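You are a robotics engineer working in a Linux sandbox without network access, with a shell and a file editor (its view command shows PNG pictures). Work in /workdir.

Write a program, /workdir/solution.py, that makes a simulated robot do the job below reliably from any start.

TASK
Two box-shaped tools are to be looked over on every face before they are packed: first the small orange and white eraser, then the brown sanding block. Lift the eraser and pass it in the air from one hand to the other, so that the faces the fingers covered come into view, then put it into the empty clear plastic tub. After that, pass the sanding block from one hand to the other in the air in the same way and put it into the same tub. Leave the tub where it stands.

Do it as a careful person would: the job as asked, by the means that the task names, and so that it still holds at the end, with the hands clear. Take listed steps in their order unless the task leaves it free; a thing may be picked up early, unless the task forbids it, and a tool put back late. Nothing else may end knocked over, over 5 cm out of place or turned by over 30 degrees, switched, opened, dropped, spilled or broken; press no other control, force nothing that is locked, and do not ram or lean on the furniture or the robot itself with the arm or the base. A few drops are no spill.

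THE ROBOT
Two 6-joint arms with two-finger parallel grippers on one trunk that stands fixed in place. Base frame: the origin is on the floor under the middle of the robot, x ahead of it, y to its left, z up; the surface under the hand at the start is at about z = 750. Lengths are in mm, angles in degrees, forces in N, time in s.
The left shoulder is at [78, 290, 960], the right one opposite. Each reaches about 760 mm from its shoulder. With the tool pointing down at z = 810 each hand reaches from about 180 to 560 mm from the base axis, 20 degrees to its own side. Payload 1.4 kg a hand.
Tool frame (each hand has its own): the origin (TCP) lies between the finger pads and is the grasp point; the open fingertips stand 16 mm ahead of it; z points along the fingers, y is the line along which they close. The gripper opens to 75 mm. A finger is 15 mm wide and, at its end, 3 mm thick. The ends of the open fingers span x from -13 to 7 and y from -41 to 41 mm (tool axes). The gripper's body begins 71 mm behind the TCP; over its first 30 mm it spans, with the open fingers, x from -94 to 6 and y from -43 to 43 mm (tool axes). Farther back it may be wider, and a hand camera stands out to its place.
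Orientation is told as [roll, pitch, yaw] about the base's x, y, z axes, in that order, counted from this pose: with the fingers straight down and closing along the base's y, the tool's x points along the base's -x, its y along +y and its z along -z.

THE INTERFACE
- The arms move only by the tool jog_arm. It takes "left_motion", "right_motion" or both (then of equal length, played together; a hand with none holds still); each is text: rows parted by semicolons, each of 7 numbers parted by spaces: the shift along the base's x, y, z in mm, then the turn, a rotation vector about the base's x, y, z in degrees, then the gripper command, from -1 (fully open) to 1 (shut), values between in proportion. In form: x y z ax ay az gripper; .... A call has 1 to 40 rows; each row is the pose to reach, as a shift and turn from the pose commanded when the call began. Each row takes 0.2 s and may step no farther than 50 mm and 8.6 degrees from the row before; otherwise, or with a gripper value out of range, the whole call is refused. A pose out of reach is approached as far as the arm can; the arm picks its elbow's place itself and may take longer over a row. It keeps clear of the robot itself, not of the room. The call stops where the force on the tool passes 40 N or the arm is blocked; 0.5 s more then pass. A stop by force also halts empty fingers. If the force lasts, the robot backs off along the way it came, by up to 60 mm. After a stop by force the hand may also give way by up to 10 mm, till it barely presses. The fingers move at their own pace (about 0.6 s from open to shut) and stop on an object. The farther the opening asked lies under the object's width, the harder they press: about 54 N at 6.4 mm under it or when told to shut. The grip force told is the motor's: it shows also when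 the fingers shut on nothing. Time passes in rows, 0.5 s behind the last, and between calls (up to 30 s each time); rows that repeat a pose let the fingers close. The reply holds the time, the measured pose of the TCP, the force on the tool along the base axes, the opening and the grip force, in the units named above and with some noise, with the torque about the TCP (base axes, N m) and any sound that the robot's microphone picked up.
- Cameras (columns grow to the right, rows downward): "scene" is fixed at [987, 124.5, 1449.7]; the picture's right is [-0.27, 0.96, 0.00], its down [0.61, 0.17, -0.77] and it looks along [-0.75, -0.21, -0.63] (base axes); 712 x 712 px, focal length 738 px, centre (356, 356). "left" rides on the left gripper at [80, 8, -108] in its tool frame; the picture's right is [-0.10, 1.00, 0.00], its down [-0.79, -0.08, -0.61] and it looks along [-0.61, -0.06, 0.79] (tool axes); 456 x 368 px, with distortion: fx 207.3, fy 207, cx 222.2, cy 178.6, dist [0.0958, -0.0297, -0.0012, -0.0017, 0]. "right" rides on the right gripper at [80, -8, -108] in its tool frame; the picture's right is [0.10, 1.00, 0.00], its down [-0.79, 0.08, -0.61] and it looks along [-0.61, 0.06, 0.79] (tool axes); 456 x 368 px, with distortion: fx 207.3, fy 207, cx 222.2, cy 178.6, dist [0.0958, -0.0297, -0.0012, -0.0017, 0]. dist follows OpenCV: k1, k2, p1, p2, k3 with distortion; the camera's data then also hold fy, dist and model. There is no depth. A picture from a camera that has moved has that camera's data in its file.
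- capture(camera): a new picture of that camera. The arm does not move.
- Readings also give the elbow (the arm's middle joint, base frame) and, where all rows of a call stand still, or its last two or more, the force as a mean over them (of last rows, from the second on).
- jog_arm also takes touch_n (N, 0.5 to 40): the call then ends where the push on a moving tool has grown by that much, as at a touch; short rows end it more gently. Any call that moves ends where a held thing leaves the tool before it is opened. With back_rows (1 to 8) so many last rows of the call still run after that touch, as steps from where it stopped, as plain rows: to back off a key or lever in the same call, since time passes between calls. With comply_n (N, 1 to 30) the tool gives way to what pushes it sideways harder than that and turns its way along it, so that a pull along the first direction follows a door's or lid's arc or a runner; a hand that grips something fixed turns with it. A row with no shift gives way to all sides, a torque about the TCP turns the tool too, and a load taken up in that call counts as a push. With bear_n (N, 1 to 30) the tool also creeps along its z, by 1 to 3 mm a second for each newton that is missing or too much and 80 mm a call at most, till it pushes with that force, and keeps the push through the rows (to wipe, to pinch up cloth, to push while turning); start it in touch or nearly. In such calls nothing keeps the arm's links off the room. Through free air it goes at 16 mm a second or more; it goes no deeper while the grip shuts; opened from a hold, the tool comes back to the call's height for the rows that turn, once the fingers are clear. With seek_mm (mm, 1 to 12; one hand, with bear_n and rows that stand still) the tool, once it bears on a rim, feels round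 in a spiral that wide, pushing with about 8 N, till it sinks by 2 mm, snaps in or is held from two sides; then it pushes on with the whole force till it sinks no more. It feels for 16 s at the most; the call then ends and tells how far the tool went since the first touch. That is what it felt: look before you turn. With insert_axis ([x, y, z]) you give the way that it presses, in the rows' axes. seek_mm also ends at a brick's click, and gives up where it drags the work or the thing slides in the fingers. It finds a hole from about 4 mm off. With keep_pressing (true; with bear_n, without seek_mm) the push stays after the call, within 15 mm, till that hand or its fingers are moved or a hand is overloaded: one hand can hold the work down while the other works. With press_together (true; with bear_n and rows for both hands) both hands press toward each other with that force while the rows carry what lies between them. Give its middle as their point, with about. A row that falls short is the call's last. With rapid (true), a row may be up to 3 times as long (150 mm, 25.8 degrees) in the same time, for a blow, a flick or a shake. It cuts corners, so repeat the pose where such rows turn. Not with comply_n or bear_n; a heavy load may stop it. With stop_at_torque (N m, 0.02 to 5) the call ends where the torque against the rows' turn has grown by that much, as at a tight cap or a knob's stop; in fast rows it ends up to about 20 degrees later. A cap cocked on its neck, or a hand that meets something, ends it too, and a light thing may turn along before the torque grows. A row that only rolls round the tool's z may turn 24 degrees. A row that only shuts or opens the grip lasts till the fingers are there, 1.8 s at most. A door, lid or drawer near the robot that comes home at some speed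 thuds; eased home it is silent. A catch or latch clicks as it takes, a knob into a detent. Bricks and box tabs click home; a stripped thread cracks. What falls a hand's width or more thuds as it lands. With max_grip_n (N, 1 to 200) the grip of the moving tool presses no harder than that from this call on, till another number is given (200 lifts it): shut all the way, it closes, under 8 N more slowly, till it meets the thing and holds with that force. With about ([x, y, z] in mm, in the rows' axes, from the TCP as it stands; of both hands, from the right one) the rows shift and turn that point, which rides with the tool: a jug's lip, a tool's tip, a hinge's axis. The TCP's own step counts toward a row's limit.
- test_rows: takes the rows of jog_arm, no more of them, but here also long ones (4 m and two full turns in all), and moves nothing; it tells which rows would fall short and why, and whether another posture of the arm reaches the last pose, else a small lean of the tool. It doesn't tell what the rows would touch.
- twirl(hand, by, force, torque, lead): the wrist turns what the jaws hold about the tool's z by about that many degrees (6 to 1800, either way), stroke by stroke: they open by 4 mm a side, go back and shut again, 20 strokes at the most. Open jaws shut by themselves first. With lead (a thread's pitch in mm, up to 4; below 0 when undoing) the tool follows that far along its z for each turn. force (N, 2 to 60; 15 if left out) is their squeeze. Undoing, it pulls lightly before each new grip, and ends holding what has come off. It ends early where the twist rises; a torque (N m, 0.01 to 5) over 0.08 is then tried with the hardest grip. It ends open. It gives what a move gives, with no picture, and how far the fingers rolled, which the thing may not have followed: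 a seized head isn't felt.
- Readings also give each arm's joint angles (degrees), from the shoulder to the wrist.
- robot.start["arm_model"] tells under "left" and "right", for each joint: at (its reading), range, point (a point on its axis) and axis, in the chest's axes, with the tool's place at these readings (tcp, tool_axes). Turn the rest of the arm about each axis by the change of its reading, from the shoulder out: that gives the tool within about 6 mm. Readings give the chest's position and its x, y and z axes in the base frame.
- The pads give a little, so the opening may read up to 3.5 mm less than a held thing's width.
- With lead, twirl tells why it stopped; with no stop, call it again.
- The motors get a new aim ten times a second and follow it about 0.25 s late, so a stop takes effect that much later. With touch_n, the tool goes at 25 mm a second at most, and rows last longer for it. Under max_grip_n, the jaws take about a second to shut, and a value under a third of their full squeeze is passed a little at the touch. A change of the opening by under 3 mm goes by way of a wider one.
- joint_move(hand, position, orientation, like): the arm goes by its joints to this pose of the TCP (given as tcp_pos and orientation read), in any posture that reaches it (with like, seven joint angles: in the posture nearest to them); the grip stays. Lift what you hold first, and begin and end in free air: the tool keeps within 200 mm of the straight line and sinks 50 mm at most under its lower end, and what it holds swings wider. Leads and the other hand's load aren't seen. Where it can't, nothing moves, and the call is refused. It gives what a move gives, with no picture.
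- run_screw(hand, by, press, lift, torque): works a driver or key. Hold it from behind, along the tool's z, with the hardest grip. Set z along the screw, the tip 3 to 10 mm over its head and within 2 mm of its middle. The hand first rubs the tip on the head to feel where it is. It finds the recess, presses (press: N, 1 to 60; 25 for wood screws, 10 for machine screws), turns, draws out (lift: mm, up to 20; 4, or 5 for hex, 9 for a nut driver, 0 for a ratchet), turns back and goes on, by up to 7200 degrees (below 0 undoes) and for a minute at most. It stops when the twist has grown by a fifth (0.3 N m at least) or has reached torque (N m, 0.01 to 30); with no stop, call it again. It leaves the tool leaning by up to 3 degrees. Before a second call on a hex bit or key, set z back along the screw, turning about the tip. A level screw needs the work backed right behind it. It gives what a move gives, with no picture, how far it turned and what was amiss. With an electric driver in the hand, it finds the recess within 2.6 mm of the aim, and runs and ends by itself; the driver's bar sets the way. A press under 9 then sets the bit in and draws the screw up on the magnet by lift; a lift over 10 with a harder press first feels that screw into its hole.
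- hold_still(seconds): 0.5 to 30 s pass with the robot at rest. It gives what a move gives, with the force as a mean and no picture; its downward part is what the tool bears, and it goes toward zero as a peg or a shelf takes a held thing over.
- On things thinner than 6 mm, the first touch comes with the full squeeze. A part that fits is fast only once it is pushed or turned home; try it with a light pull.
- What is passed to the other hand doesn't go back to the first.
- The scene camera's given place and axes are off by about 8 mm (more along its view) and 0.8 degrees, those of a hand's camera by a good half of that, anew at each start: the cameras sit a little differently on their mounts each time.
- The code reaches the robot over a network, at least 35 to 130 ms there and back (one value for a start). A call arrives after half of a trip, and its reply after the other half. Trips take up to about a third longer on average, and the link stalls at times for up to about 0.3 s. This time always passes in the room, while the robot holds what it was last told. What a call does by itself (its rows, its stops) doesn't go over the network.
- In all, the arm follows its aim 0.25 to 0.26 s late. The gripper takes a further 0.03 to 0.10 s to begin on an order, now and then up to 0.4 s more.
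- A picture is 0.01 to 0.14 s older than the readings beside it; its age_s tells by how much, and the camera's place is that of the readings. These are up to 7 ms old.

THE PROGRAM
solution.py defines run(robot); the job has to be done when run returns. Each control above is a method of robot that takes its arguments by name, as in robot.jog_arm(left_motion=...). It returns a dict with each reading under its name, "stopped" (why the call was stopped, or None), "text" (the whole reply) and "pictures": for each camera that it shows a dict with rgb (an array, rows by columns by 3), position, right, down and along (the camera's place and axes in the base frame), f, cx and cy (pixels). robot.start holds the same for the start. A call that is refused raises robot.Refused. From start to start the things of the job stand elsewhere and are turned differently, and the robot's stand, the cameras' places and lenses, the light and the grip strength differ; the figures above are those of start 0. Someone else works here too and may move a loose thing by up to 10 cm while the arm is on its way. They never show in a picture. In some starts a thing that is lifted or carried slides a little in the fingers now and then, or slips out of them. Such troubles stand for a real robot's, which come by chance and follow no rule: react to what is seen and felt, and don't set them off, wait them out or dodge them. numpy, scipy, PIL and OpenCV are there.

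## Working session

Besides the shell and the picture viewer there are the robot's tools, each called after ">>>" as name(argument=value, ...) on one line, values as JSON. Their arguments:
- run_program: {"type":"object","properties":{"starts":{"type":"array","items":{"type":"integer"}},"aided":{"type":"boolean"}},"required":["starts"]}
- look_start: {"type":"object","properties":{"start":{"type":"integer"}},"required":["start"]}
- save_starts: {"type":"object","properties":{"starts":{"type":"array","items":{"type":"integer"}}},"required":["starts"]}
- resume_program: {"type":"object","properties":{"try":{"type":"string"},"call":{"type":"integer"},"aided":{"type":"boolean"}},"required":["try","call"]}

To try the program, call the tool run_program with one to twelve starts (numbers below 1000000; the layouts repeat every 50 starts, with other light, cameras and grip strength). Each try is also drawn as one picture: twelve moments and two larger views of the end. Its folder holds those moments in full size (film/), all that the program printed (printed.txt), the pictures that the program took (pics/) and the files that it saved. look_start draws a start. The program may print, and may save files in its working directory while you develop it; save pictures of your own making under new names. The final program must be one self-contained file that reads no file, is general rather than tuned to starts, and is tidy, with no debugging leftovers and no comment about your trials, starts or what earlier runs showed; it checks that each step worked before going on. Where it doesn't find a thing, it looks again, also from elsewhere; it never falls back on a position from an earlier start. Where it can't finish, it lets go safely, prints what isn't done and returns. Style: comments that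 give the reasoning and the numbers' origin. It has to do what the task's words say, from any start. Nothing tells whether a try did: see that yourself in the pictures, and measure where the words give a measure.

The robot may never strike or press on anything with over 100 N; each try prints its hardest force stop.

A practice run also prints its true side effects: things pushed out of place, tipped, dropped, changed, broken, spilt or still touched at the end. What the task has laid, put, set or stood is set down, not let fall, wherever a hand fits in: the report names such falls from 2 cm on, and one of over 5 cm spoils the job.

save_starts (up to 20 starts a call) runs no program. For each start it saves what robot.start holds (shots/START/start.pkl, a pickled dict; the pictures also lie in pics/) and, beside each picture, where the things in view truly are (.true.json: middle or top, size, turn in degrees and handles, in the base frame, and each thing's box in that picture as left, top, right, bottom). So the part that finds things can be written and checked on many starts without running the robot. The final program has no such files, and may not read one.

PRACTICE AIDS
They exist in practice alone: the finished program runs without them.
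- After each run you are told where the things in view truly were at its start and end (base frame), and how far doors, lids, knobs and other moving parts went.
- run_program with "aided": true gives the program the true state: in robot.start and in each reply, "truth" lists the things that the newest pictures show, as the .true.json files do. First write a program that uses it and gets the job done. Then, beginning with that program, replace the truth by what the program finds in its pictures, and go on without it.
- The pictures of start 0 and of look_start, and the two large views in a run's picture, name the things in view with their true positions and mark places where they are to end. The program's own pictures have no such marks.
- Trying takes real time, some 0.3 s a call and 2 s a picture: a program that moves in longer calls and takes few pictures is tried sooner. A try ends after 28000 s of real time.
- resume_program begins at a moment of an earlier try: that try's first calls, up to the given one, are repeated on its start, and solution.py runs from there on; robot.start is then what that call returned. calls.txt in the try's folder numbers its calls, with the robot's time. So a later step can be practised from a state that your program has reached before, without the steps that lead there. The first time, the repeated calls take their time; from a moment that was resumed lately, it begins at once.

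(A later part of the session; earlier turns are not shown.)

View /workdir/dev/a.jpg

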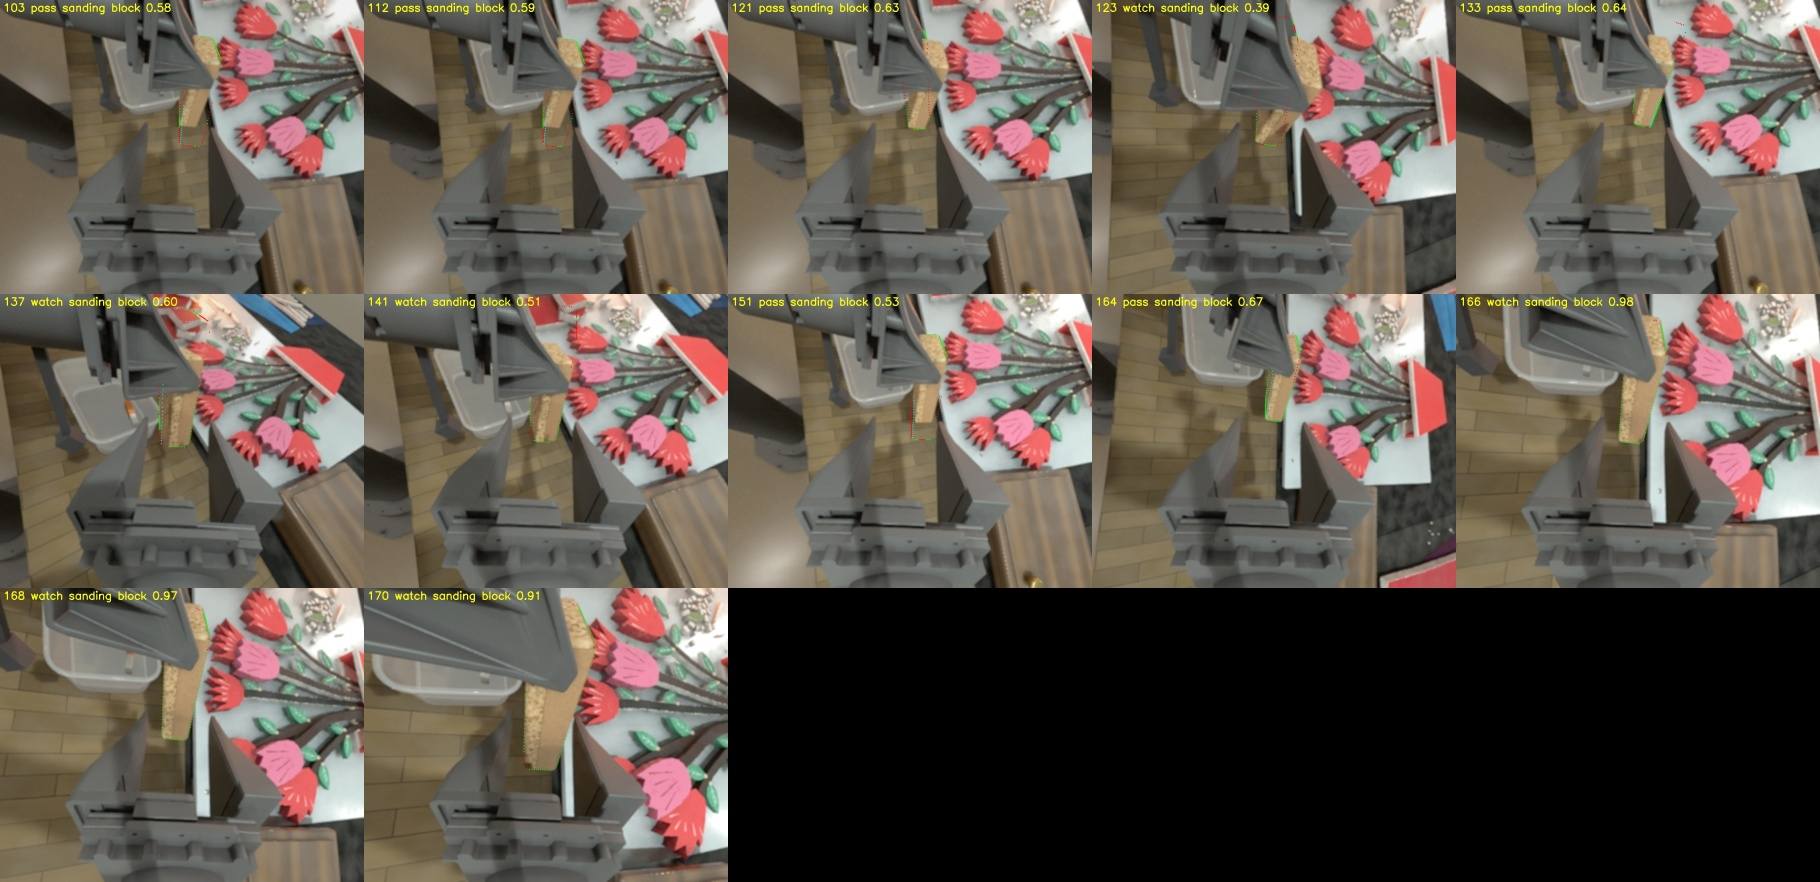

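```bash
cd /workdir; ls; wc -l src/*.py; cat build.sh; cat src/a_head.py
```

```text
build.sh
dev
pics
runs
shots
solution.py
src
start0
  129 src/a_head.py
  610 src/b_vision.py
   70 src/c_arm.py
  227 src/c_plan.py
  241 src/d_hand.py
  339 src/e_job.py
 1616 total
#!/bin/bash
# build.sh [extra files]: joins the sources into solution.py
cd /workdir; cat src/[a-y]_*.py "$@" > solution.py; python3 -c "import ast;ast.parse(open('/workdir/solution.py').read())"
"""Pass an eraser and then a sanding block from hand to hand and set both down in a tub.

One hand picks a box up by its two sides, near one end.  The other takes the free end by
top and bottom, so every face that was covered comes into view, and stands the box in the tub.

The arms are soft and their readings are off by some millimetres and degrees, so each grasp
and each setting down is steered by the camera of the hand that does it: an outline model of
the thing is fitted to the picture, which gives the thing's pose relative to the fingers.

Poses are 4 x 4 matrices in the base frame.  Lengths are in mm, angles in radians (written
as so many DEG).  A box's own axes are x along its length, y across it and z through it.
"""
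import itertools

import cv2
import numpy as np
from scipy.ndimage import gaussian_filter1d
from scipy.optimize import differential_evolution
from scipy.spatial.transform import Rotation

DEG = np.pi / 180
X, Y, Z = np.eye(3)
TABLE_Z = 750.0                       # from the robot's description
SIDE = {"left": 1, "right": -1}       # sign of y on each arm's side
OTHER = {"left": "right", "right": "left"}


class Trouble(Exception):
    """A step did not work; the text says which."""


class Slid(Trouble):
    """A box has shifted in the fingers, so that the plan for it no longer suits."""


# ---------------------------------------------------------------- poses

def rot(vector):
    vector = np.array(vector, float)
    return Rotation.from_rotvec(vector.reshape(-1, 3)).as_matrix().reshape(vector.shape + (3,))


def rotvec(matrix):
    return Rotation.from_matrix(np.array(matrix[..., :3, :3])).as_rotvec()


def true_axes(rounded):
    """The rotation nearest to axes that were told with few digits."""
    return Rotation.from_matrix(rounded).as_matrix()


def pose(axes=np.eye(3), place=(0, 0, 0)):
    """Pose, or stack of poses, from axes and origin."""
    axes, place = np.asarray(axes, float), np.asarray(place, float)
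    result = np.zeros(np.broadcast_shapes(axes.shape[:-2], place.shape[:-1]) + (4, 4))
    result[..., :3, :3], result[..., :3, 3], result[..., 3, 3] = axes, place, 1
    return result


def inverse(p):
    return np.linalg.inv(p)


def carry(p, points):
    """Points given in the frame p (or in each of a stack of frames), told in p's parent frame."""
    return points @ np.swapaxes(p[..., :3, :3], -1, -2) + p[..., None, :3, 3]


def turned(axis, angle):
    """Pose, or stack of poses, that is a pure turn about an axis."""
    return pose(rot(np.multiply.outer(angle, axis)))


def nudged(p, shift=(0, 0, 0), turn=(0, 0, 0)):
    """p shifted along and turned about the parent's axes; the turn is about p's own origin."""
    return pose(rot(turn) @ p[:3, :3], p[:3, 3] + shift)


def difference(a, b):
    """Shift and turn that take pose a to pose b."""
    return b[:3, 3] - a[:3, 3], rotvec(b[:3, :3] @ a[:3, :3].T)


def apart(a, b):
    """The larger of the distance in mm and the angle in degrees between two poses."""
    shift, turn = difference(a, b)
    return max(np.linalg.norm(shift), np.linalg.norm(turn) / DEG)


def unit(v):
    return v / np.maximum(np.linalg.norm(v, axis=-1, keepdims=True), 1e-9)


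def frame(x, z):
    """Axes with this z and with x as near the given one as may be."""
    z = unit(np.array(z, float))
    y = unit(np.cross(z, x))
    return np.column_stack([np.cross(y, z), y, z])


def turn_onto(a, b):
    """Shortest turn that takes the unit vector a to the unit vector b."""
    return unit(np.cross(a, b)) * np.arccos(np.clip(a @ b, -1, 1))


def angle_about(axis, a, b):
    """Angle of the turn about a unit axis that takes direction a toward b; a and b may be stacks."""
    return np.arctan2(np.cross(a, b) @ axis, (a * b).sum(-1) - (a @ axis) * (b @ axis))


def upper_side(p):
    """Index and direction of the axis of p that points most nearly up."""
    index = int(np.argmax(np.abs(p[2, :3])))
    return index, p[:3, index] * np.sign(p[2, index])


DOWN = np.diag([-1.0, 1.0, -1.0])     # tool axes at orientation [0, 0, 0]
RIGHT_ANGLES = np.rint(Rotation.create_group("O").as_matrix())


def squaring(p, axes):
    """The turn by right angles that, put after p, brings its axes nearest to these."""
    return pose(RIGHT_ANGLES[np.argmax(np.einsum("ij,nij->n", p[:3, :3].T @ axes, RIGHT_ANGLES))])


def shifted(x=0.0, y=0.0, z=0.0):
    """Pose, or stack of poses, that is a pure shift."""
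    return pose(place=np.stack(np.broadcast_arrays(x, y, z), -1))
```

```bash
cd /workdir; cat src/b_vision.py
```

```text
# ---------------------------------------------------------------- the gripper's shape

# Side view of a finger in tool axes: z, x of its slanting back edge, thickness.  The front
# edge is straight, at x = 7.  Tip and body are as described; the rest is measured in pictures.
FINGER = np.array([(16, -6, 3), (2, -19, 5), (-12, -31, 8), (-25, -43, 14),
                   (-45, -72, 23), (-52, -90, 26), (-71, -94, 26)], float)
FINGER_FRONT, FINGER_TIP = 7.0, 16.0
FULL_OPENING = 75.0
PAD = np.array([(x, 0, z) for z, back in ((16, -6), (8, -13), (0, -20)) for x in (back, 0, 7)], float)

# Edges of the left gripper's fingers as its camera sees them, triangulated from pictures at
# several openings: (side in y, outer or inner edge, corners as x, distance from the pad, z).
# The right gripper is the mirror image.
FINGER_EDGES = (
    (-1, 1, [(6.6, 2.6, 14.2), (7.2, 7.0, -13.1), (6.8, 25.1, -54.9), (6.1, 25.7, -62.0)]),
    (-1, -1, [(-3.7, 0.2, 16.1), (-17.5, 0.1, 1.0), (-41.7, 1.6, -26.6)]),
    (1, 1, [(7.6, 2.0, 15.1), (7.4, 7.3, -13.0), (6.3, 23.9, -50.8), (4.5, 24.9, -68.2)]),
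    (1, -1, [(-2.5, -0.1, 13.1), (-16.9, 0.2, -0.2), (-40.8, 1.9, -26.8)]))

# The hand camera, a 20 mm cube standing on its edge, and its stalk: x and z in tool axes.
CAMERA_OUTLINE = ((86, -101), (101, -116), (71, -116), (50, -112), (25, -112))


def corners(low, high):
    return np.array(list(itertools.product(*zip(low, high))), float)


def gripper_pieces(opening):
    """The gripper as convex pieces, each given by its corners in tool axes."""
    pieces = [corners((-94, -45, -101), (FINGER_FRONT, 45, -64))]
    for side in (-1, 1):
        rings = [[(x, side * (opening / 2 + t), z) for x in (back, FINGER_FRONT) for t in (0, thick)]
                 for z, back, thick in FINGER]
        pieces += [np.array(a + b) for a, b in zip(rings, rings[1:])]
    return pieces


def gripper_points(opening, spacing=9):
    """Points along the gripper's edges in tool axes, the fingertips' eight corners first."""
    zs = np.linspace(FINGER_TIP, FINGER[-1, 0], 1 + int(np.ptp(FINGER[:, 0]) / spacing))
    backs, thicks = (np.interp(-zs, -FINGER[:, 0], FINGER[:, i]) for i in (1, 2))
    points = [(x, side * (opening / 2 + t), z) for z, back, thick in zip(zs, backs, thicks)
              for x in (back, FINGER_FRONT) for t in (0, thick) for side in (-1, 1)]
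    points += [(x, y, -71) for x in (-94, -44, FINGER_FRONT) for y in (-43, 0, 43)]
    return np.array(points + [(x, y, z) for x, z in CAMERA_OUTLINE for y in (-19, 19)])


def gripper_distance(points, opening):
    """About how far points in tool axes are from the fingers and the space between them."""
    x, y, z = np.moveaxis(points, -1, 0)
    back, thick = (np.interp(-z, -FINGER[:, 0], FINGER[:, i]) for i in (1, 2))
    return beyond(np.stack([x - FINGER_FRONT, back - x, np.abs(y) - opening / 2 - thick, z - FINGER_TIP], -1))


# ---------------------------------------------------------------- pictures

ORANGE, PALE, DARK = range(3)


class View:
    """A picture, the pose of its camera, and the colour maps in which edges are sought."""

    def __init__(self, picture, camera):
        self.camera = camera
        self.lens = np.array([[picture["f"], 0, picture["cx"]],
                              [0, picture.get("fy", picture["f"]), picture["cy"]], [0, 0, 1]])
        self.dist = np.array(picture.get("dist", np.zeros(5)), float)
        r, g, b = cv2.split(cv2.GaussianBlur(picture["rgb"].astype(np.float32), (0, 0), 0.6))
        # R - G is two to five times as high on cork and sleeve as on the wood and shows
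        # little of the cork's grain; the bound by G - B keeps pure red things out.
        # Blue is low on the wood and high on white rubber and on the tub's plastic.
        orange = np.clip(np.minimum(r - g, 2 * (g - b)), 0, None)
        self.maps = np.array([orange, b, 255 - (r + g + b) / 3])
        self.height, self.width = r.shape
        self.hidden = np.zeros(r.shape, np.uint8)
        self.pivot = None      # a hand camera's pose errs about this point; None for a fixed one
        self.aloft = False     # whether the box that is sought in it is held in the air

    def depth(self, points):
        return (points - self.camera[:3, 3]) @ self.camera[:3, 2]

    def pixels(self, points):
        local = (points - self.camera[:3, 3]) @ self.camera[:3, :3]
        # The lens formula folds back far outside the picture, so such points are held at its rim.
        flat = local[..., :2] / np.maximum(local[..., 2:], 1.0)
        flat /= np.maximum(np.linalg.norm(flat, axis=-1, keepdims=True) / 1.7, 1)
        x, y = flat[..., 0], flat[..., 1]
        k1, k2, p1, p2, k3 = self.dist
        r2 = x * x + y * y
        gain = 1 + r2 * (k1 + r2 * (k2 + r2 * k3))
        bent = np.stack([x * gain + 2 * p1 * x * y + p2 * (r2 + 2 * x * x),
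                         y * gain + 2 * p2 * x * y + p1 * (r2 + 2 * y * y)], -1)
        return bent * np.diag(self.lens)[:2] + self.lens[:2, 2]

    def ray(self, pixel):
        """Line of sight through a pixel, scaled to one mm of depth."""
        flat = cv2.undistortPoints(np.array(pixel, float).reshape(1, 1, 2), self.lens, self.dist)
        return self.camera[:3, :3] @ np.append(flat.ravel(), 1)

    def on_level(self, pixel, z):
        ray = self.ray(pixel)
        return self.camera[:3, 3] + ray * (z - self.camera[2, 3]) / min(ray[2], -1e-3)

    def cover(self, pieces, margin=2):
        """Mask of what these convex pieces hide, widened by a margin in pixels."""
        mask = np.zeros_like(self.hidden)
        for piece in pieces:
            piece = piece[self.depth(piece) > 10]
            if len(piece) >= 3:
                cv2.fillConvexPoly(mask, cv2.convexHull(np.rint(self.pixels(piece)).astype(np.int32)), 1)
        return cv2.dilate(mask, np.ones((2 * margin + 1,) * 2, np.uint8))

    def clear(self, pixels, mask):
        u, v = np.rint(pixels).astype(int).T
        inside = (u > 2) & (v > 2) & (u < self.width - 3) & (v < self.height - 3)
        return inside & (mask[np.clip(v, 0, self.height - 1), np.clip(u, 0, self.width - 1)] == 0)

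    def read(self, colours, pixels):
        """Map values at pixels (samples x places x 2), each sample in its own colour map."""
        values = np.zeros(pixels.shape[:-1], np.float32)
        for colour in np.unique(colours):
            rows = colours == colour
            values[rows] = cv2.remap(self.maps[colour], pixels[rows].astype(np.float32), None,
                                     cv2.INTER_LINEAR, borderMode=cv2.BORDER_REPLICATE)
        return values


# ---------------------------------------------------------------- fitting outlines

STEP, CREASE, LINE = range(3)     # colour falls outward; colour changes either way; a bright line
LINE_WIDTH = 5.0                  # of the tub's rim and of the seam round its floor, as pictured


class Outline:
    """Points on the edges that a model shows to a camera, in the model's own axes.

    inward leads from each point across the face that it borders, to that face's far edge."""

    def __init__(self):
        self.points, self.along, self.inward = (np.zeros((0, 3)) for _ in range(3))
        self.colour, self.kind = np.zeros(0, int), np.zeros(0, int)

    def add(self, start, end, inward, colour, kind, spacing):
        count = max(2, int(round(np.linalg.norm(end - start) / spacing)))
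        share = (np.arange(count)[:, None] + 0.5) / count
        self.points = np.vstack([self.points, start + share * (end - start)])
        self.along = np.vstack([self.along, np.tile(unit(end - start), (count, 1))])
        self.inward = np.vstack([self.inward, np.tile(inward, (count, 1))])
        self.colour = np.append(self.colour, [colour] * count)
        self.kind = np.append(self.kind, [kind] * count)


class Traced:
    """An outline at a pose as it falls in a picture, without the points that are hidden."""

    def __init__(self, view, model, at, in_front=None):
        outline = model.outline(carry(inverse(at), view.camera[None, :3, 3])[0])
        world = carry(at, outline.points)
        pixels = view.pixels(world)
        mask = view.hidden if in_front is None else view.hidden | view.cover(
            [carry(at, piece) for piece in in_front], 3)
        keep = view.clear(pixels, mask) & (view.depth(world) > 20)
        self.share_shown = keep.mean() if len(keep) else 0.0
        self.points, self.pixels = outline.points[keep], pixels[keep]
        self.colour, self.kind = outline.colour[keep], outline.kind[keep]
        # White rubber is paler than the table, but in the air it may be darker than what is behind it.
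        self.either_way = (self.kind == CREASE) | (view.aloft & (self.colour == PALE) & (self.kind == STEP))
        self.along = unit(view.pixels(carry(at, self.points + outline.along[keep])) - self.pixels)
        normal = self.along[:, ::-1] * (1, -1)
        across = ((view.pixels(carry(at, self.points + outline.inward[keep])) - self.pixels)
                  * normal).sum(1)
        self.normal = normal * np.where(across > 0, -1, 1)[:, None]      # points outward
        self.face_width = np.abs(across)
        self.scale = view.lens[0, 0] / view.depth(world[keep])           # pixels per mm

    def contrast(self, view, shifts):
        """How well the outline, moved by each of these pixel shifts, parts thing from ground."""
        use = self.kind != CREASE
        if use.sum() < 6:
            return np.zeros(len(shifts))
        line = (self.kind[use] == LINE)[:, None]
        reach = np.where(line, LINE_WIDTH * self.scale[use, None], 2.5) * self.normal[use]
        middle = self.pixels[use, None] + shifts
        inner, centre, outer = (view.read(self.colour[use], middle + k * reach[:, None])
                                for k in (-1, 0, 1))
        high = np.where(line, centre, inner)
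        low = np.where(line, (inner + outer) / 2, outer)
        # Capped, so that many fair edges count for more than a few strong ones.
        cap = np.where(line, 0.08, np.where(self.colour[use, None] == DARK, 0.04, 0.4))
        least = np.where(self.either_way[use, None], 0, -0.5)
        return np.clip((high - low) / (high + low + 10) / cap, least, 1).mean(0)

    def edges(self, view, radius):
        """For each point: the offset of the best edge along its normal, and that edge's strength.

        Strength is about 1 for a plain edge and 0 where there is none."""
        line = self.kind == LINE
        pitch = np.where(line, np.maximum(0.5, LINE_WIDTH * self.scale / 8), 0.5)
        count = int(2 * radius) + 12
        offsets = np.arange(-count, count + 1) * pitch[:, None]
        track = self.pixels[:, None] + offsets[..., None] * self.normal[:, None]
        profile = np.mean([view.read(self.colour, track + k * self.along[:, None])
                           for k in (-1.5, 0, 1.5)], 0)
        level = gaussian_filter1d(profile, 4, axis=1)
        fall = -gaussian_filter1d(profile, 1.5, axis=1, order=1)
        ridge = -gaussian_filter1d(profile, 3.5, axis=1, order=2)
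        response = np.where(line[:, None], ridge, np.where(self.either_way[:, None], abs(fall), fall))
        plain = np.where(line[:, None], 0.002 * level,
                         np.where((self.colour == DARK)[:, None], 1.5, 0.06 * level + 0.4))
        peak = np.zeros(response.shape, bool)
        peak[:, 1:-1] = (response[:, 1:-1] > response[:, :-2]) & (response[:, 1:-1] >= response[:, 2:])
        steps = np.abs(np.arange(-count, count + 1)) / (2 * radius)
        # An edge nearer to the far side of a narrow face belongs to that side.
        peak &= (steps <= 1) & (line[:, None] | (offsets > -self.face_width[:, None] / 2))
        best = np.argmax(np.where(peak, response * np.exp(-steps ** 2), -1), 1).clip(1, 2 * count - 1)
        rows = np.arange(len(best))
        a, b, c = (response[rows, best + k] for k in (-1, 0, 1))
        fine = np.clip(0.5 * (a - c) / np.minimum(a - 2 * b + c, -1e-6), -0.5, 0.5)
        strength = np.where(peak[rows, best], np.clip(b / plain[rows, best], 0, 1), 0)
        return offsets[rows, best] + fine * pitch, strength, pitch


def slide(view, model, guesses, reach, sideways=None, in_front=None):
    """The guesses, each moved across the picture by up to reach pixels to where it suits best."""
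    spans = (np.arange(-span, span + 1, 2.0) for span in (sideways or reach, reach))
    shifts = np.array(list(itertools.product(*spans)))
    found = []
    for guess in guesses:
        score = Traced(view, model, guess, in_front).contrast(view, shifts)
        middle = guess[:3, 3]
        ray = view.ray(view.pixels(middle) + shifts[np.argmax(score)])
        found.append((score.max(), pose(guess[:3, :3], view.camera[:3, 3] + ray * view.depth(middle))))
    return sorted(found, key=lambda item: -item[0])


def refine(view, model, at, prior, in_front, radii):
    """Pull a pose onto the picture's edges.  prior(pose) gives its doubts in standard deviations.

    Returns the pose and the share of the outline that then lies on an edge."""
    probes = np.diag([0.05] * 3 + [1e-3] * 3)
    for radius in radii:
        traced = Traced(view, model, at, in_front)
        if len(traced.points) < 12:
            return at, 0.0
        offset, strength, pitch = traced.edges(view, radius)
        target = traced.pixels + offset[:, None] * traced.normal

        def misses(p):
            apart = ((view.pixels(carry(p, traced.points)) - target) * traced.normal).sum(1)
            return np.concatenate([apart / (2 * pitch), prior(p)])

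        for _ in range(3):
            miss = misses(at)
            slope = np.column_stack([(misses(nudged(at, d[:3], d[3:])) - miss) / d.max() for d in probes])
            weight = np.ones(len(miss))
            weight[:len(offset)] = strength ** 2 / (1 + (miss[:len(offset)] / (0.35 * radius)) ** 2)
            step = -np.linalg.solve(slope.T @ (weight[:, None] * slope) + np.diag([1e-3] * 3 + [1.0] * 3),
                                    slope.T @ (weight * miss))
            at = nudged(at, step[:3], step[3:])
    traced = Traced(view, model, at, in_front)
    use = (traced.kind != CREASE) & ((traced.face_width > 3) | (traced.kind == LINE))
    if use.sum() < 10:
        return at, 0.0
    quality = traced.edges(view, 1.5)[1][use].mean()
    return at, quality * min(1.0, traced.share_shown / 0.3)


def near(guess, shift, turn, axes=np.eye(3)):
    """Prior: the pose is the guess, give or take this shift along and turn about these axes."""
    def prior(p):
        moved, rotated = difference(guess, p)
        return np.concatenate([moved @ axes / shift, rotated @ axes / turn])
    return prior


def resting(view, guess, height):
    """Prior: the thing lies level, with the same side up as the guess and its origin at this height."""
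    index, up = upper_side(guess)
    sign = up @ guess[:3, index]
    # The description gives the scene camera's error as 8 mm and 0.8 degrees, a hand's as some
    # mm and 2 to 6 degrees.
< truncated lines 283-326 >
...w far points, given in the box's axes, are from it; below zero inside."""
        return beyond(np.abs(local) - self.size / 2)

    def outline(self, eye):
        shape = Outline()
        for low_x, high_x, colour, ends in self.stretches:
            low, high = -self.size / 2, self.size / 2
            low[0], high[0] = low_x, high_x
            faces = [(axis, sign, ends[sign > 0] if axis == 0 else "face")
                     for axis in range(3) for sign in (-1, 1)]
            for pair in itertools.combinations(faces, 2):
                if pair[0][0] != pair[1][0] and pair[0][2] and pair[1][2]:
                    self._add_edge(shape, eye, low, high, colour, pair)
        return shape

    def _add_edge(self, shape, eye, low, high, colour, pair):
        run = 3 - pair[0][0] - pair[1][0]
        middle, normals, shown, core = (low + high) / 2, [], [], np.zeros(3)
        for axis, sign, look in pair:
            middle[axis] = high[axis] if sign > 0 else low[axis]
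            normals.append(sign * np.eye(3)[axis])
            shown.append(look == "face" and sign * (eye[axis] - middle[axis]) > 0)
            core -= self.rounding * normals[-1]
        if not any(shown):
            return
        along = np.eye(3)[run]
        if all(shown):
            bulge = unit(normals[0] + normals[1])
        else:                           # the line of sight grazes the rounded edge
            bulge = unit(np.cross(along, eye - middle))
            bulge *= np.sign(bulge @ (normals[0] + normals[1]))
        if pair[0][2] == "face":
            middle = middle + core + self.rounding * bulge
        # Of two faces that meet in a crease, the narrower in the picture bounds the search.
        widths = [(high - low)[pair[1 - i][0]] for i in (0, 1)]
        seen = [widths[i] * (unit(eye - middle) @ normals[i]) if shown[i] else np.inf for i in (0, 1)]
        face = int(np.argmin(seen))
        half = along * ((high - low)[run] / 2 - self.rounding - 1)
        # The short edges alone tell where along its length the box is, so they get points more densely.
        shape.add(middle - half, middle + half, -normals[1 - face] * widths[face], colour,
                  CREASE if all(shown) else STEP, self.size[0] / (56 if run else 28))


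# Sizes are those of the things; rounding and the sleeve's ends are measured in pictures.
ERASER = Box("eraser", (62, 22, 12), 0.8,
             [(-29.5, 9.0, ORANGE, ("edge", "edge")), (9.0, 31.0, PALE, (None, "face"))])
BLOCK = Box("sanding block", (110, 62, 30), 2.5, [(-55.0, 55.0, ORANGE, ("face", "face"))])


class Tub:
    """The tub, with its origin under the middle of its floor and x along its length."""
    name = "tub"
    HEIGHT, FLOOR = 70.0, 4.0
    # Half length, half width, corner radius and height of the two pale lines, as pictured.
    RIM, SEAM = (92.5, 62.5, 21.0, 68.0), (82.0, 52.0, 15.0, 2.0)

    def __init__(self):
        self.shape = Outline()
        for line, spacing in ((self.RIM, 7), (self.SEAM, 14)):
            ring = self.ring(line)
            for start, end in zip(ring, np.roll(ring, -1, 0)):
                self.shape.add(start, end, -(start + end) * (0.1, 0.1, 0), PALE, LINE, spacing)

    @staticmethod
    def ring(line):
        length, width, radius, z = line
        points = []
        for quarter, (sx, sy) in enumerate(((1, 1), (-1, 1), (-1, -1), (1, -1))):
            for angle in (90 * quarter + np.array([0, 45, 90])) * DEG:
                points.append((sx * (length - radius) + radius * np.cos(angle),
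                               sy * (width - radius) + radius * np.sin(angle), z))
        return np.array(points)

    def outline(self, eye):
        return self.shape

    def distance(self, local, inside=False):
        """How far points that are to stay inside (or outside) are from the wall; below zero past it."""
        seam, rim = np.array(self.SEAM[:3]), np.array(self.RIM[:3]) - LINE_WIDTH / 2
        wall = seam + np.clip(local[..., 2:] / self.HEIGHT, 0, 1) * (rim - seam)
        out = beyond(np.abs(local[..., :2]) - wall[..., :2] + wall[..., 2:]) - wall[..., 2]
        return beyond(np.stack([-out if inside else out - LINE_WIDTH, local[..., 2] - self.HEIGHT], -1))


class Board:
    """The pale board along the far side of the table, with its origin on the table under its near edge."""
    name = "board"
    # Distance behind the edge and height of the board and of what lies on it, triangulated from pictures.
    STEPS = ((0, 33), (15, 50), (25, 80))

    def distance(self, local):
        return np.min([beyond(np.stack([back - local[..., 0], local[..., 2] - top], -1))
                       for back, top in self.STEPS], 0)


TUB, BOARD = Tub(), Board()


# ---------------------------------------------------------------- finding things

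AREA = ((230, -620), (780, 620))      # x and y of what the two arms can reach on the table
# Share of an outline that must lie on edges: where the thing is expected, and in a search.
SEEN, SURE = 0.6, 0.8


def in_area(point):
    return bool(np.all(point[:2] > AREA[0]) and np.all(point[:2] < AREA[1]))


def orange_spots(view, box):
    """Pixels at the middle of orange patches of about this box's size, cut at many levels."""
    smooth = cv2.GaussianBlur(view.maps[ORANGE], (0, 0), 1.0) * (view.hidden == 0)
    length = box.stretches[0][1] - box.stretches[0][0]
    spots = []
    for level in np.geomspace(110, 9, 12):
        count, _, stats, middles = cv2.connectedComponentsWithStats((smooth > level).astype(np.uint8))
        for index in np.flatnonzero(stats[1:, cv2.CC_STAT_AREA] > 40) + 1:
            place = view.on_level(middles[index], TABLE_Z + box.size[2] / 2)
            scale = view.lens[0, 0] / max(view.depth(place), 1)
            share = stats[index, cv2.CC_STAT_AREA] / scale ** 2 / (length * box.size[1])
            if in_area(place) and 0.25 < share < 2.0 and all(
                    np.linalg.norm(middles[index] - spot) > 0.15 * length * scale for spot in spots):
                spots.append(middles[index])
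    return spots


def track(view, model, guess, prior, reach=0, in_front=None):
    """Fit a thing that is within reach mm of the guess: (quality, pose)."""
    starts = [guess]
    if reach:
        facing = guess[:3, np.argmax(np.abs(view.camera[:3, 2] @ guess[:3, :3]))]
        pixels = int(np.clip(reach * view.lens[0, 0] / max(view.depth(guess[:3, 3]), 1), 4, 50))
        tries = [nudged(guess, turn=angle * DEG * facing) for angle in (-8, -4, 0, 4, 8)]
        starts += [at for _, at in slide(view, model, tries, pixels, in_front=in_front)[:2]]
    # A wide first search mends a guess that is off in depth; a narrow one is not led astray by clutter.
    fits = [refine(view, model, at, prior, in_front, first + (6, 4, 3, 2, 2, 1.5))
            for at in starts for first in ((), (20, 14, 9))]
    # A fit that goes far against what is known is a look-alike.
    return best_of((quality - 0.15 * max(0.0, np.abs(prior(at)).max() - 2.5), at) for at, quality in fits)


def best_of(fits):
    return max(fits, key=lambda fit: fit[0], default=(0.0, None))


def likeliest(fits):
    """The best fit of a box; of two that are about as good, the one in which it lies flatter."""
    return max(fits, key=lambda fit: fit[0] + 0.04 * upper_side(fit[1])[0], default=(0.0, None))


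def refind_box(view, box, guess, floor):
    """Fit a box near a guess from afar, which may have mistaken flat for on its side."""
    fits = []
    for roll in (0, 90 * DEG):
        at = guess @ turned(X, roll)
        at[2, 3] = floor + box.size[upper_side(at)[0]] / 2
        fits.append(track(view, box, at, resting(view, at, at[2, 3]), 30))
    return likeliest(fits)


def looks_the_same(view, before, box, at):
    """Whether a held box shows the same pattern at the same pixels as in an earlier picture.

    A slide moves the pattern up or down the picture, so slopes in that direction are compared."""
    inside = cv2.erode(view.cover([carry(at, box.corners)], 0), np.ones((5, 5))) > (view.hidden | before.hidden)
    if inside.sum() < 200:
        return False
    for colour in (ORANGE, PALE):
        now, then = (cv2.Sobel(cv2.GaussianBlur(np.log(v.maps[colour] + 10), (0, 0), 0.8), cv2.CV_32F, 0, 1)
                     for v in (view, before))
        if any(np.corrcoef(now[inside], np.roll(then, rows, 0)[inside])[0, 1] > 0.75 for rows in range(-2, 3)):
            return True
    return False


def refit_held(view, tool, box, held):
    """Where a box sits between the pads, which leave it free only to slide and turn in their plane.

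    Returns (quality, pose in tool axes): the pose as it was, unless another suits clearly better."""
    def fit(guess, shift, turn, radii):
        prior = near(guess, np.array([shift, 1, shift]), np.array([1, turn, 1]) * DEG, tool[:3, :3])
        at, quality = refine(view, box, guess, prior, None, radii)
        return quality, inverse(tool) @ at

    still, nearly = fit(tool @ held, 3, 3, (6, 4, 3, 2, 1.5))
    if still > 0.9:
        return still, centred(nearly)
    # It turns about the patch that the pads press, some 8 mm short of their tips.
    turns = turned(Y, np.arange(-84, 85, 7) * DEG)
    tries = [tool @ shifted(z=8 + deeper) @ turn @ shifted(z=-8) @ held for turn in turns for deeper in (-6, 2, 10)]
    fits = [fit(tool @ centred(inverse(tool) @ at), 8, 8, (8, 6, 4, 3, 2, 2, 1.5))
            for _, at in slide(view, box, tries, 16, 4)[:8]]
    quality, at = best_of((quality - apart(at, held) / 500, at) for quality, at in fits
                          if box.distance(carry(inverse(at), PAD)).min() < 2)
    return (quality, centred(at)) if quality > max(still + 0.1, SEEN) else (still, held)


def centred(held):
    """A box's pose in tool axes as the shut pads leave it: midway between them and square to them."""
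    across = held[:3, np.argmax(np.abs(held[1, :3]))]
    return pose(rot(turn_onto(across * np.sign(across[1]), Y)) @ held[:3, :3], held[:3, 3] * (1, 0, 1))


def likeness(view, box, at):
    """From 0 to 1: whether the box shows nearly whole at this pose, and is more orange than what is around it.

    Clutter, above all at the picture's rim, has outlines that fit as well as the true one."""
    low, high = -box.size / 2, box.size / 2
    low[0], high[0] = box.stretches[0][:2]
    inner, outer, wide = (view.cover([carry(at, points)], margin) & (view.hidden == 0)
                          for points, margin in ((corners(low, high), 0), (box.corners, 2), (box.corners, 8)))
    if not inner.any() or not (wide > outer).any():
        return 0.0
    orange = view.maps[ORANGE]
    filled = np.mean(orange[inner > 0] > 1.2 * np.median(orange[wide > outer]) + 4)
    return min(1.0, filled / 0.7) * min(1.0, Traced(view, box, at).share_shown / 0.8)


def find_box(view, box, ruled_out=()):
    """Best fit of a box that lies flat, on a long side or on an end: (quality, pose)."""
    stretch = (box.stretches[0][0] + box.stretches[0][1]) / 2
    turns = np.arange(0, 180 if stretch == 0 else 360, 15) * DEG
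    guesses = []
    for spot in orange_spots(view, box):
        for lying in (np.eye(3), rot(90 * DEG * X), rot(90 * DEG * Y)):
            height = TABLE_Z + np.abs(lying[2]) @ box.size / 2
            place = view.on_level(spot, height + stretch * lying[2, 0])
            tries = [pose(rot(turn * Z) @ lying, place) @ pose(place=-stretch * X) for turn in turns]
            reach = 2 * int(np.clip(box.size[0] / 16 * view.lens[0, 0] / view.depth(place), 2, 10))
            guesses += [(score * likeness(view, box, at), at, height)
                        for score, at in slide(view, box, tries, reach)[:2]
                        if all(np.linalg.norm(at[:2, 3] - other[:2, 3]) > 25 for other in ruled_out)]
    guesses.sort(key=lambda item: -item[0])
    fits = [track(view, box, at, resting(view, at, height)) for _, at, height in guesses[:6]]
    return likeliest((quality * likeness(view, box, at), at) for quality, at in fits)


def find_tub(view):
    """Best fit of the tub: (quality, pose).  Its rim is sought in a plan view at rim height."""
    cell = 2.5
    xs, ys = (np.arange(AREA[0][i] - 60, AREA[1][i], cell) for i in (0, 1))
    grid = np.stack(np.broadcast_arrays(xs[:, None], ys, TABLE_Z + TUB.RIM[3]), -1)
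    pixels = view.pixels(grid)
    plan = np.log(view.read(np.full(len(xs), PALE), pixels) + 15)
    lines = cv2.morphologyEx(cv2.GaussianBlur(plan, (0, 0), 0.8), cv2.MORPH_TOPHAT, np.ones((7, 7)))
    lines = np.minimum(lines, 0.15) * view.clear(pixels.reshape(-1, 2), view.hidden).reshape(lines.shape)
    guesses = []
    for turn in np.arange(0, 180, 6) * DEG:
        ring = np.rint((TUB.ring(TUB.RIM) @ rot(turn * Z).T)[:, ::-1][:, 1:] / cell + 50).astype(np.int32)
        thin, wide = (cv2.polylines(np.zeros((101, 101), np.float32), [ring], True, 1, w) for w in (2, 8))
        score = cv2.filter2D(lines, -1, thin / thin.sum() - wide / wide.sum(), borderType=cv2.BORDER_CONSTANT)
        for _ in range(2):
            i, j = np.unravel_index(np.argmax(score), score.shape)
            guesses.append((score[i, j], pose(rot(turn * Z), (xs[i], ys[j], TABLE_Z))))
            score[max(i - 12, 0):i + 12, max(j - 12, 0):j + 12] = 0
    guesses.sort(key=lambda item: -item[0])
    return best_of(track(view, TUB, at, resting(view, at, TABLE_Z)) for _, at in guesses[:6])


def find_board(view, site, reach, width):
    """The board's pose, if a long step from dark to pale crosses the x axis of site within reach; else None."""
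    xs, ys = np.arange(-reach, reach, 2.0), np.arange(-width / 2, width / 2, 5.0)
    pixels = view.pixels(carry(site, np.stack(np.broadcast_arrays(xs[:, None], ys, BOARD.STEPS[0][1]), -1)))
    plan = np.log(view.read(np.full(len(xs), PALE), pixels) + 15)
    shown = view.clear(pixels.reshape(-1, 2), view.hidden).reshape(plan.shape)
    shown = shown[4:] & shown[:-4]
    # In blue the board is over twice as bright as the wood, and the tub's plastic is not.
    steps = (np.clip((plan[4:] - plan[:-4]) / np.log(2.5), 0, 1) ** 2 * shown).sum(1) / np.maximum(shown.sum(1), 12)
    best = np.argmax(gaussian_filter1d(steps, 1))
    return site @ shifted(x=xs[best + 2]) if steps[best] > 0.35 else None


def fit_mount(picture, given, side, opening):
    """Where a hand's camera truly sits in tool axes, from the fingers in its picture.

    Returns (quality, mount).  The given mount is off by about 4 mm and half a degree."""
    view, fingers = View(picture, given), Fingers(side, opening)
    depths = [pose(place=d * given[:3, 2]) for d in np.arange(-12, 13, 3)]
    spread = [nudged(p, a * given[:3, 0] + b * given[:3, 1]) for p in depths for a in (-5, 0, 5) for b in (-5, 0, 5)]
    doubt = near(given, 4, 0.5 * DEG)
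    fits = [refine(view, fingers, at, lambda p: doubt(inverse(p) @ given), None, (4, 3, 2, 1.5, 1.5))
            for _, at in slide(view, fingers, spread, 4)[:3]]
    at, quality = max(fits, key=lambda fit: fit[1])
    return quality, inverse(at) @ given
```

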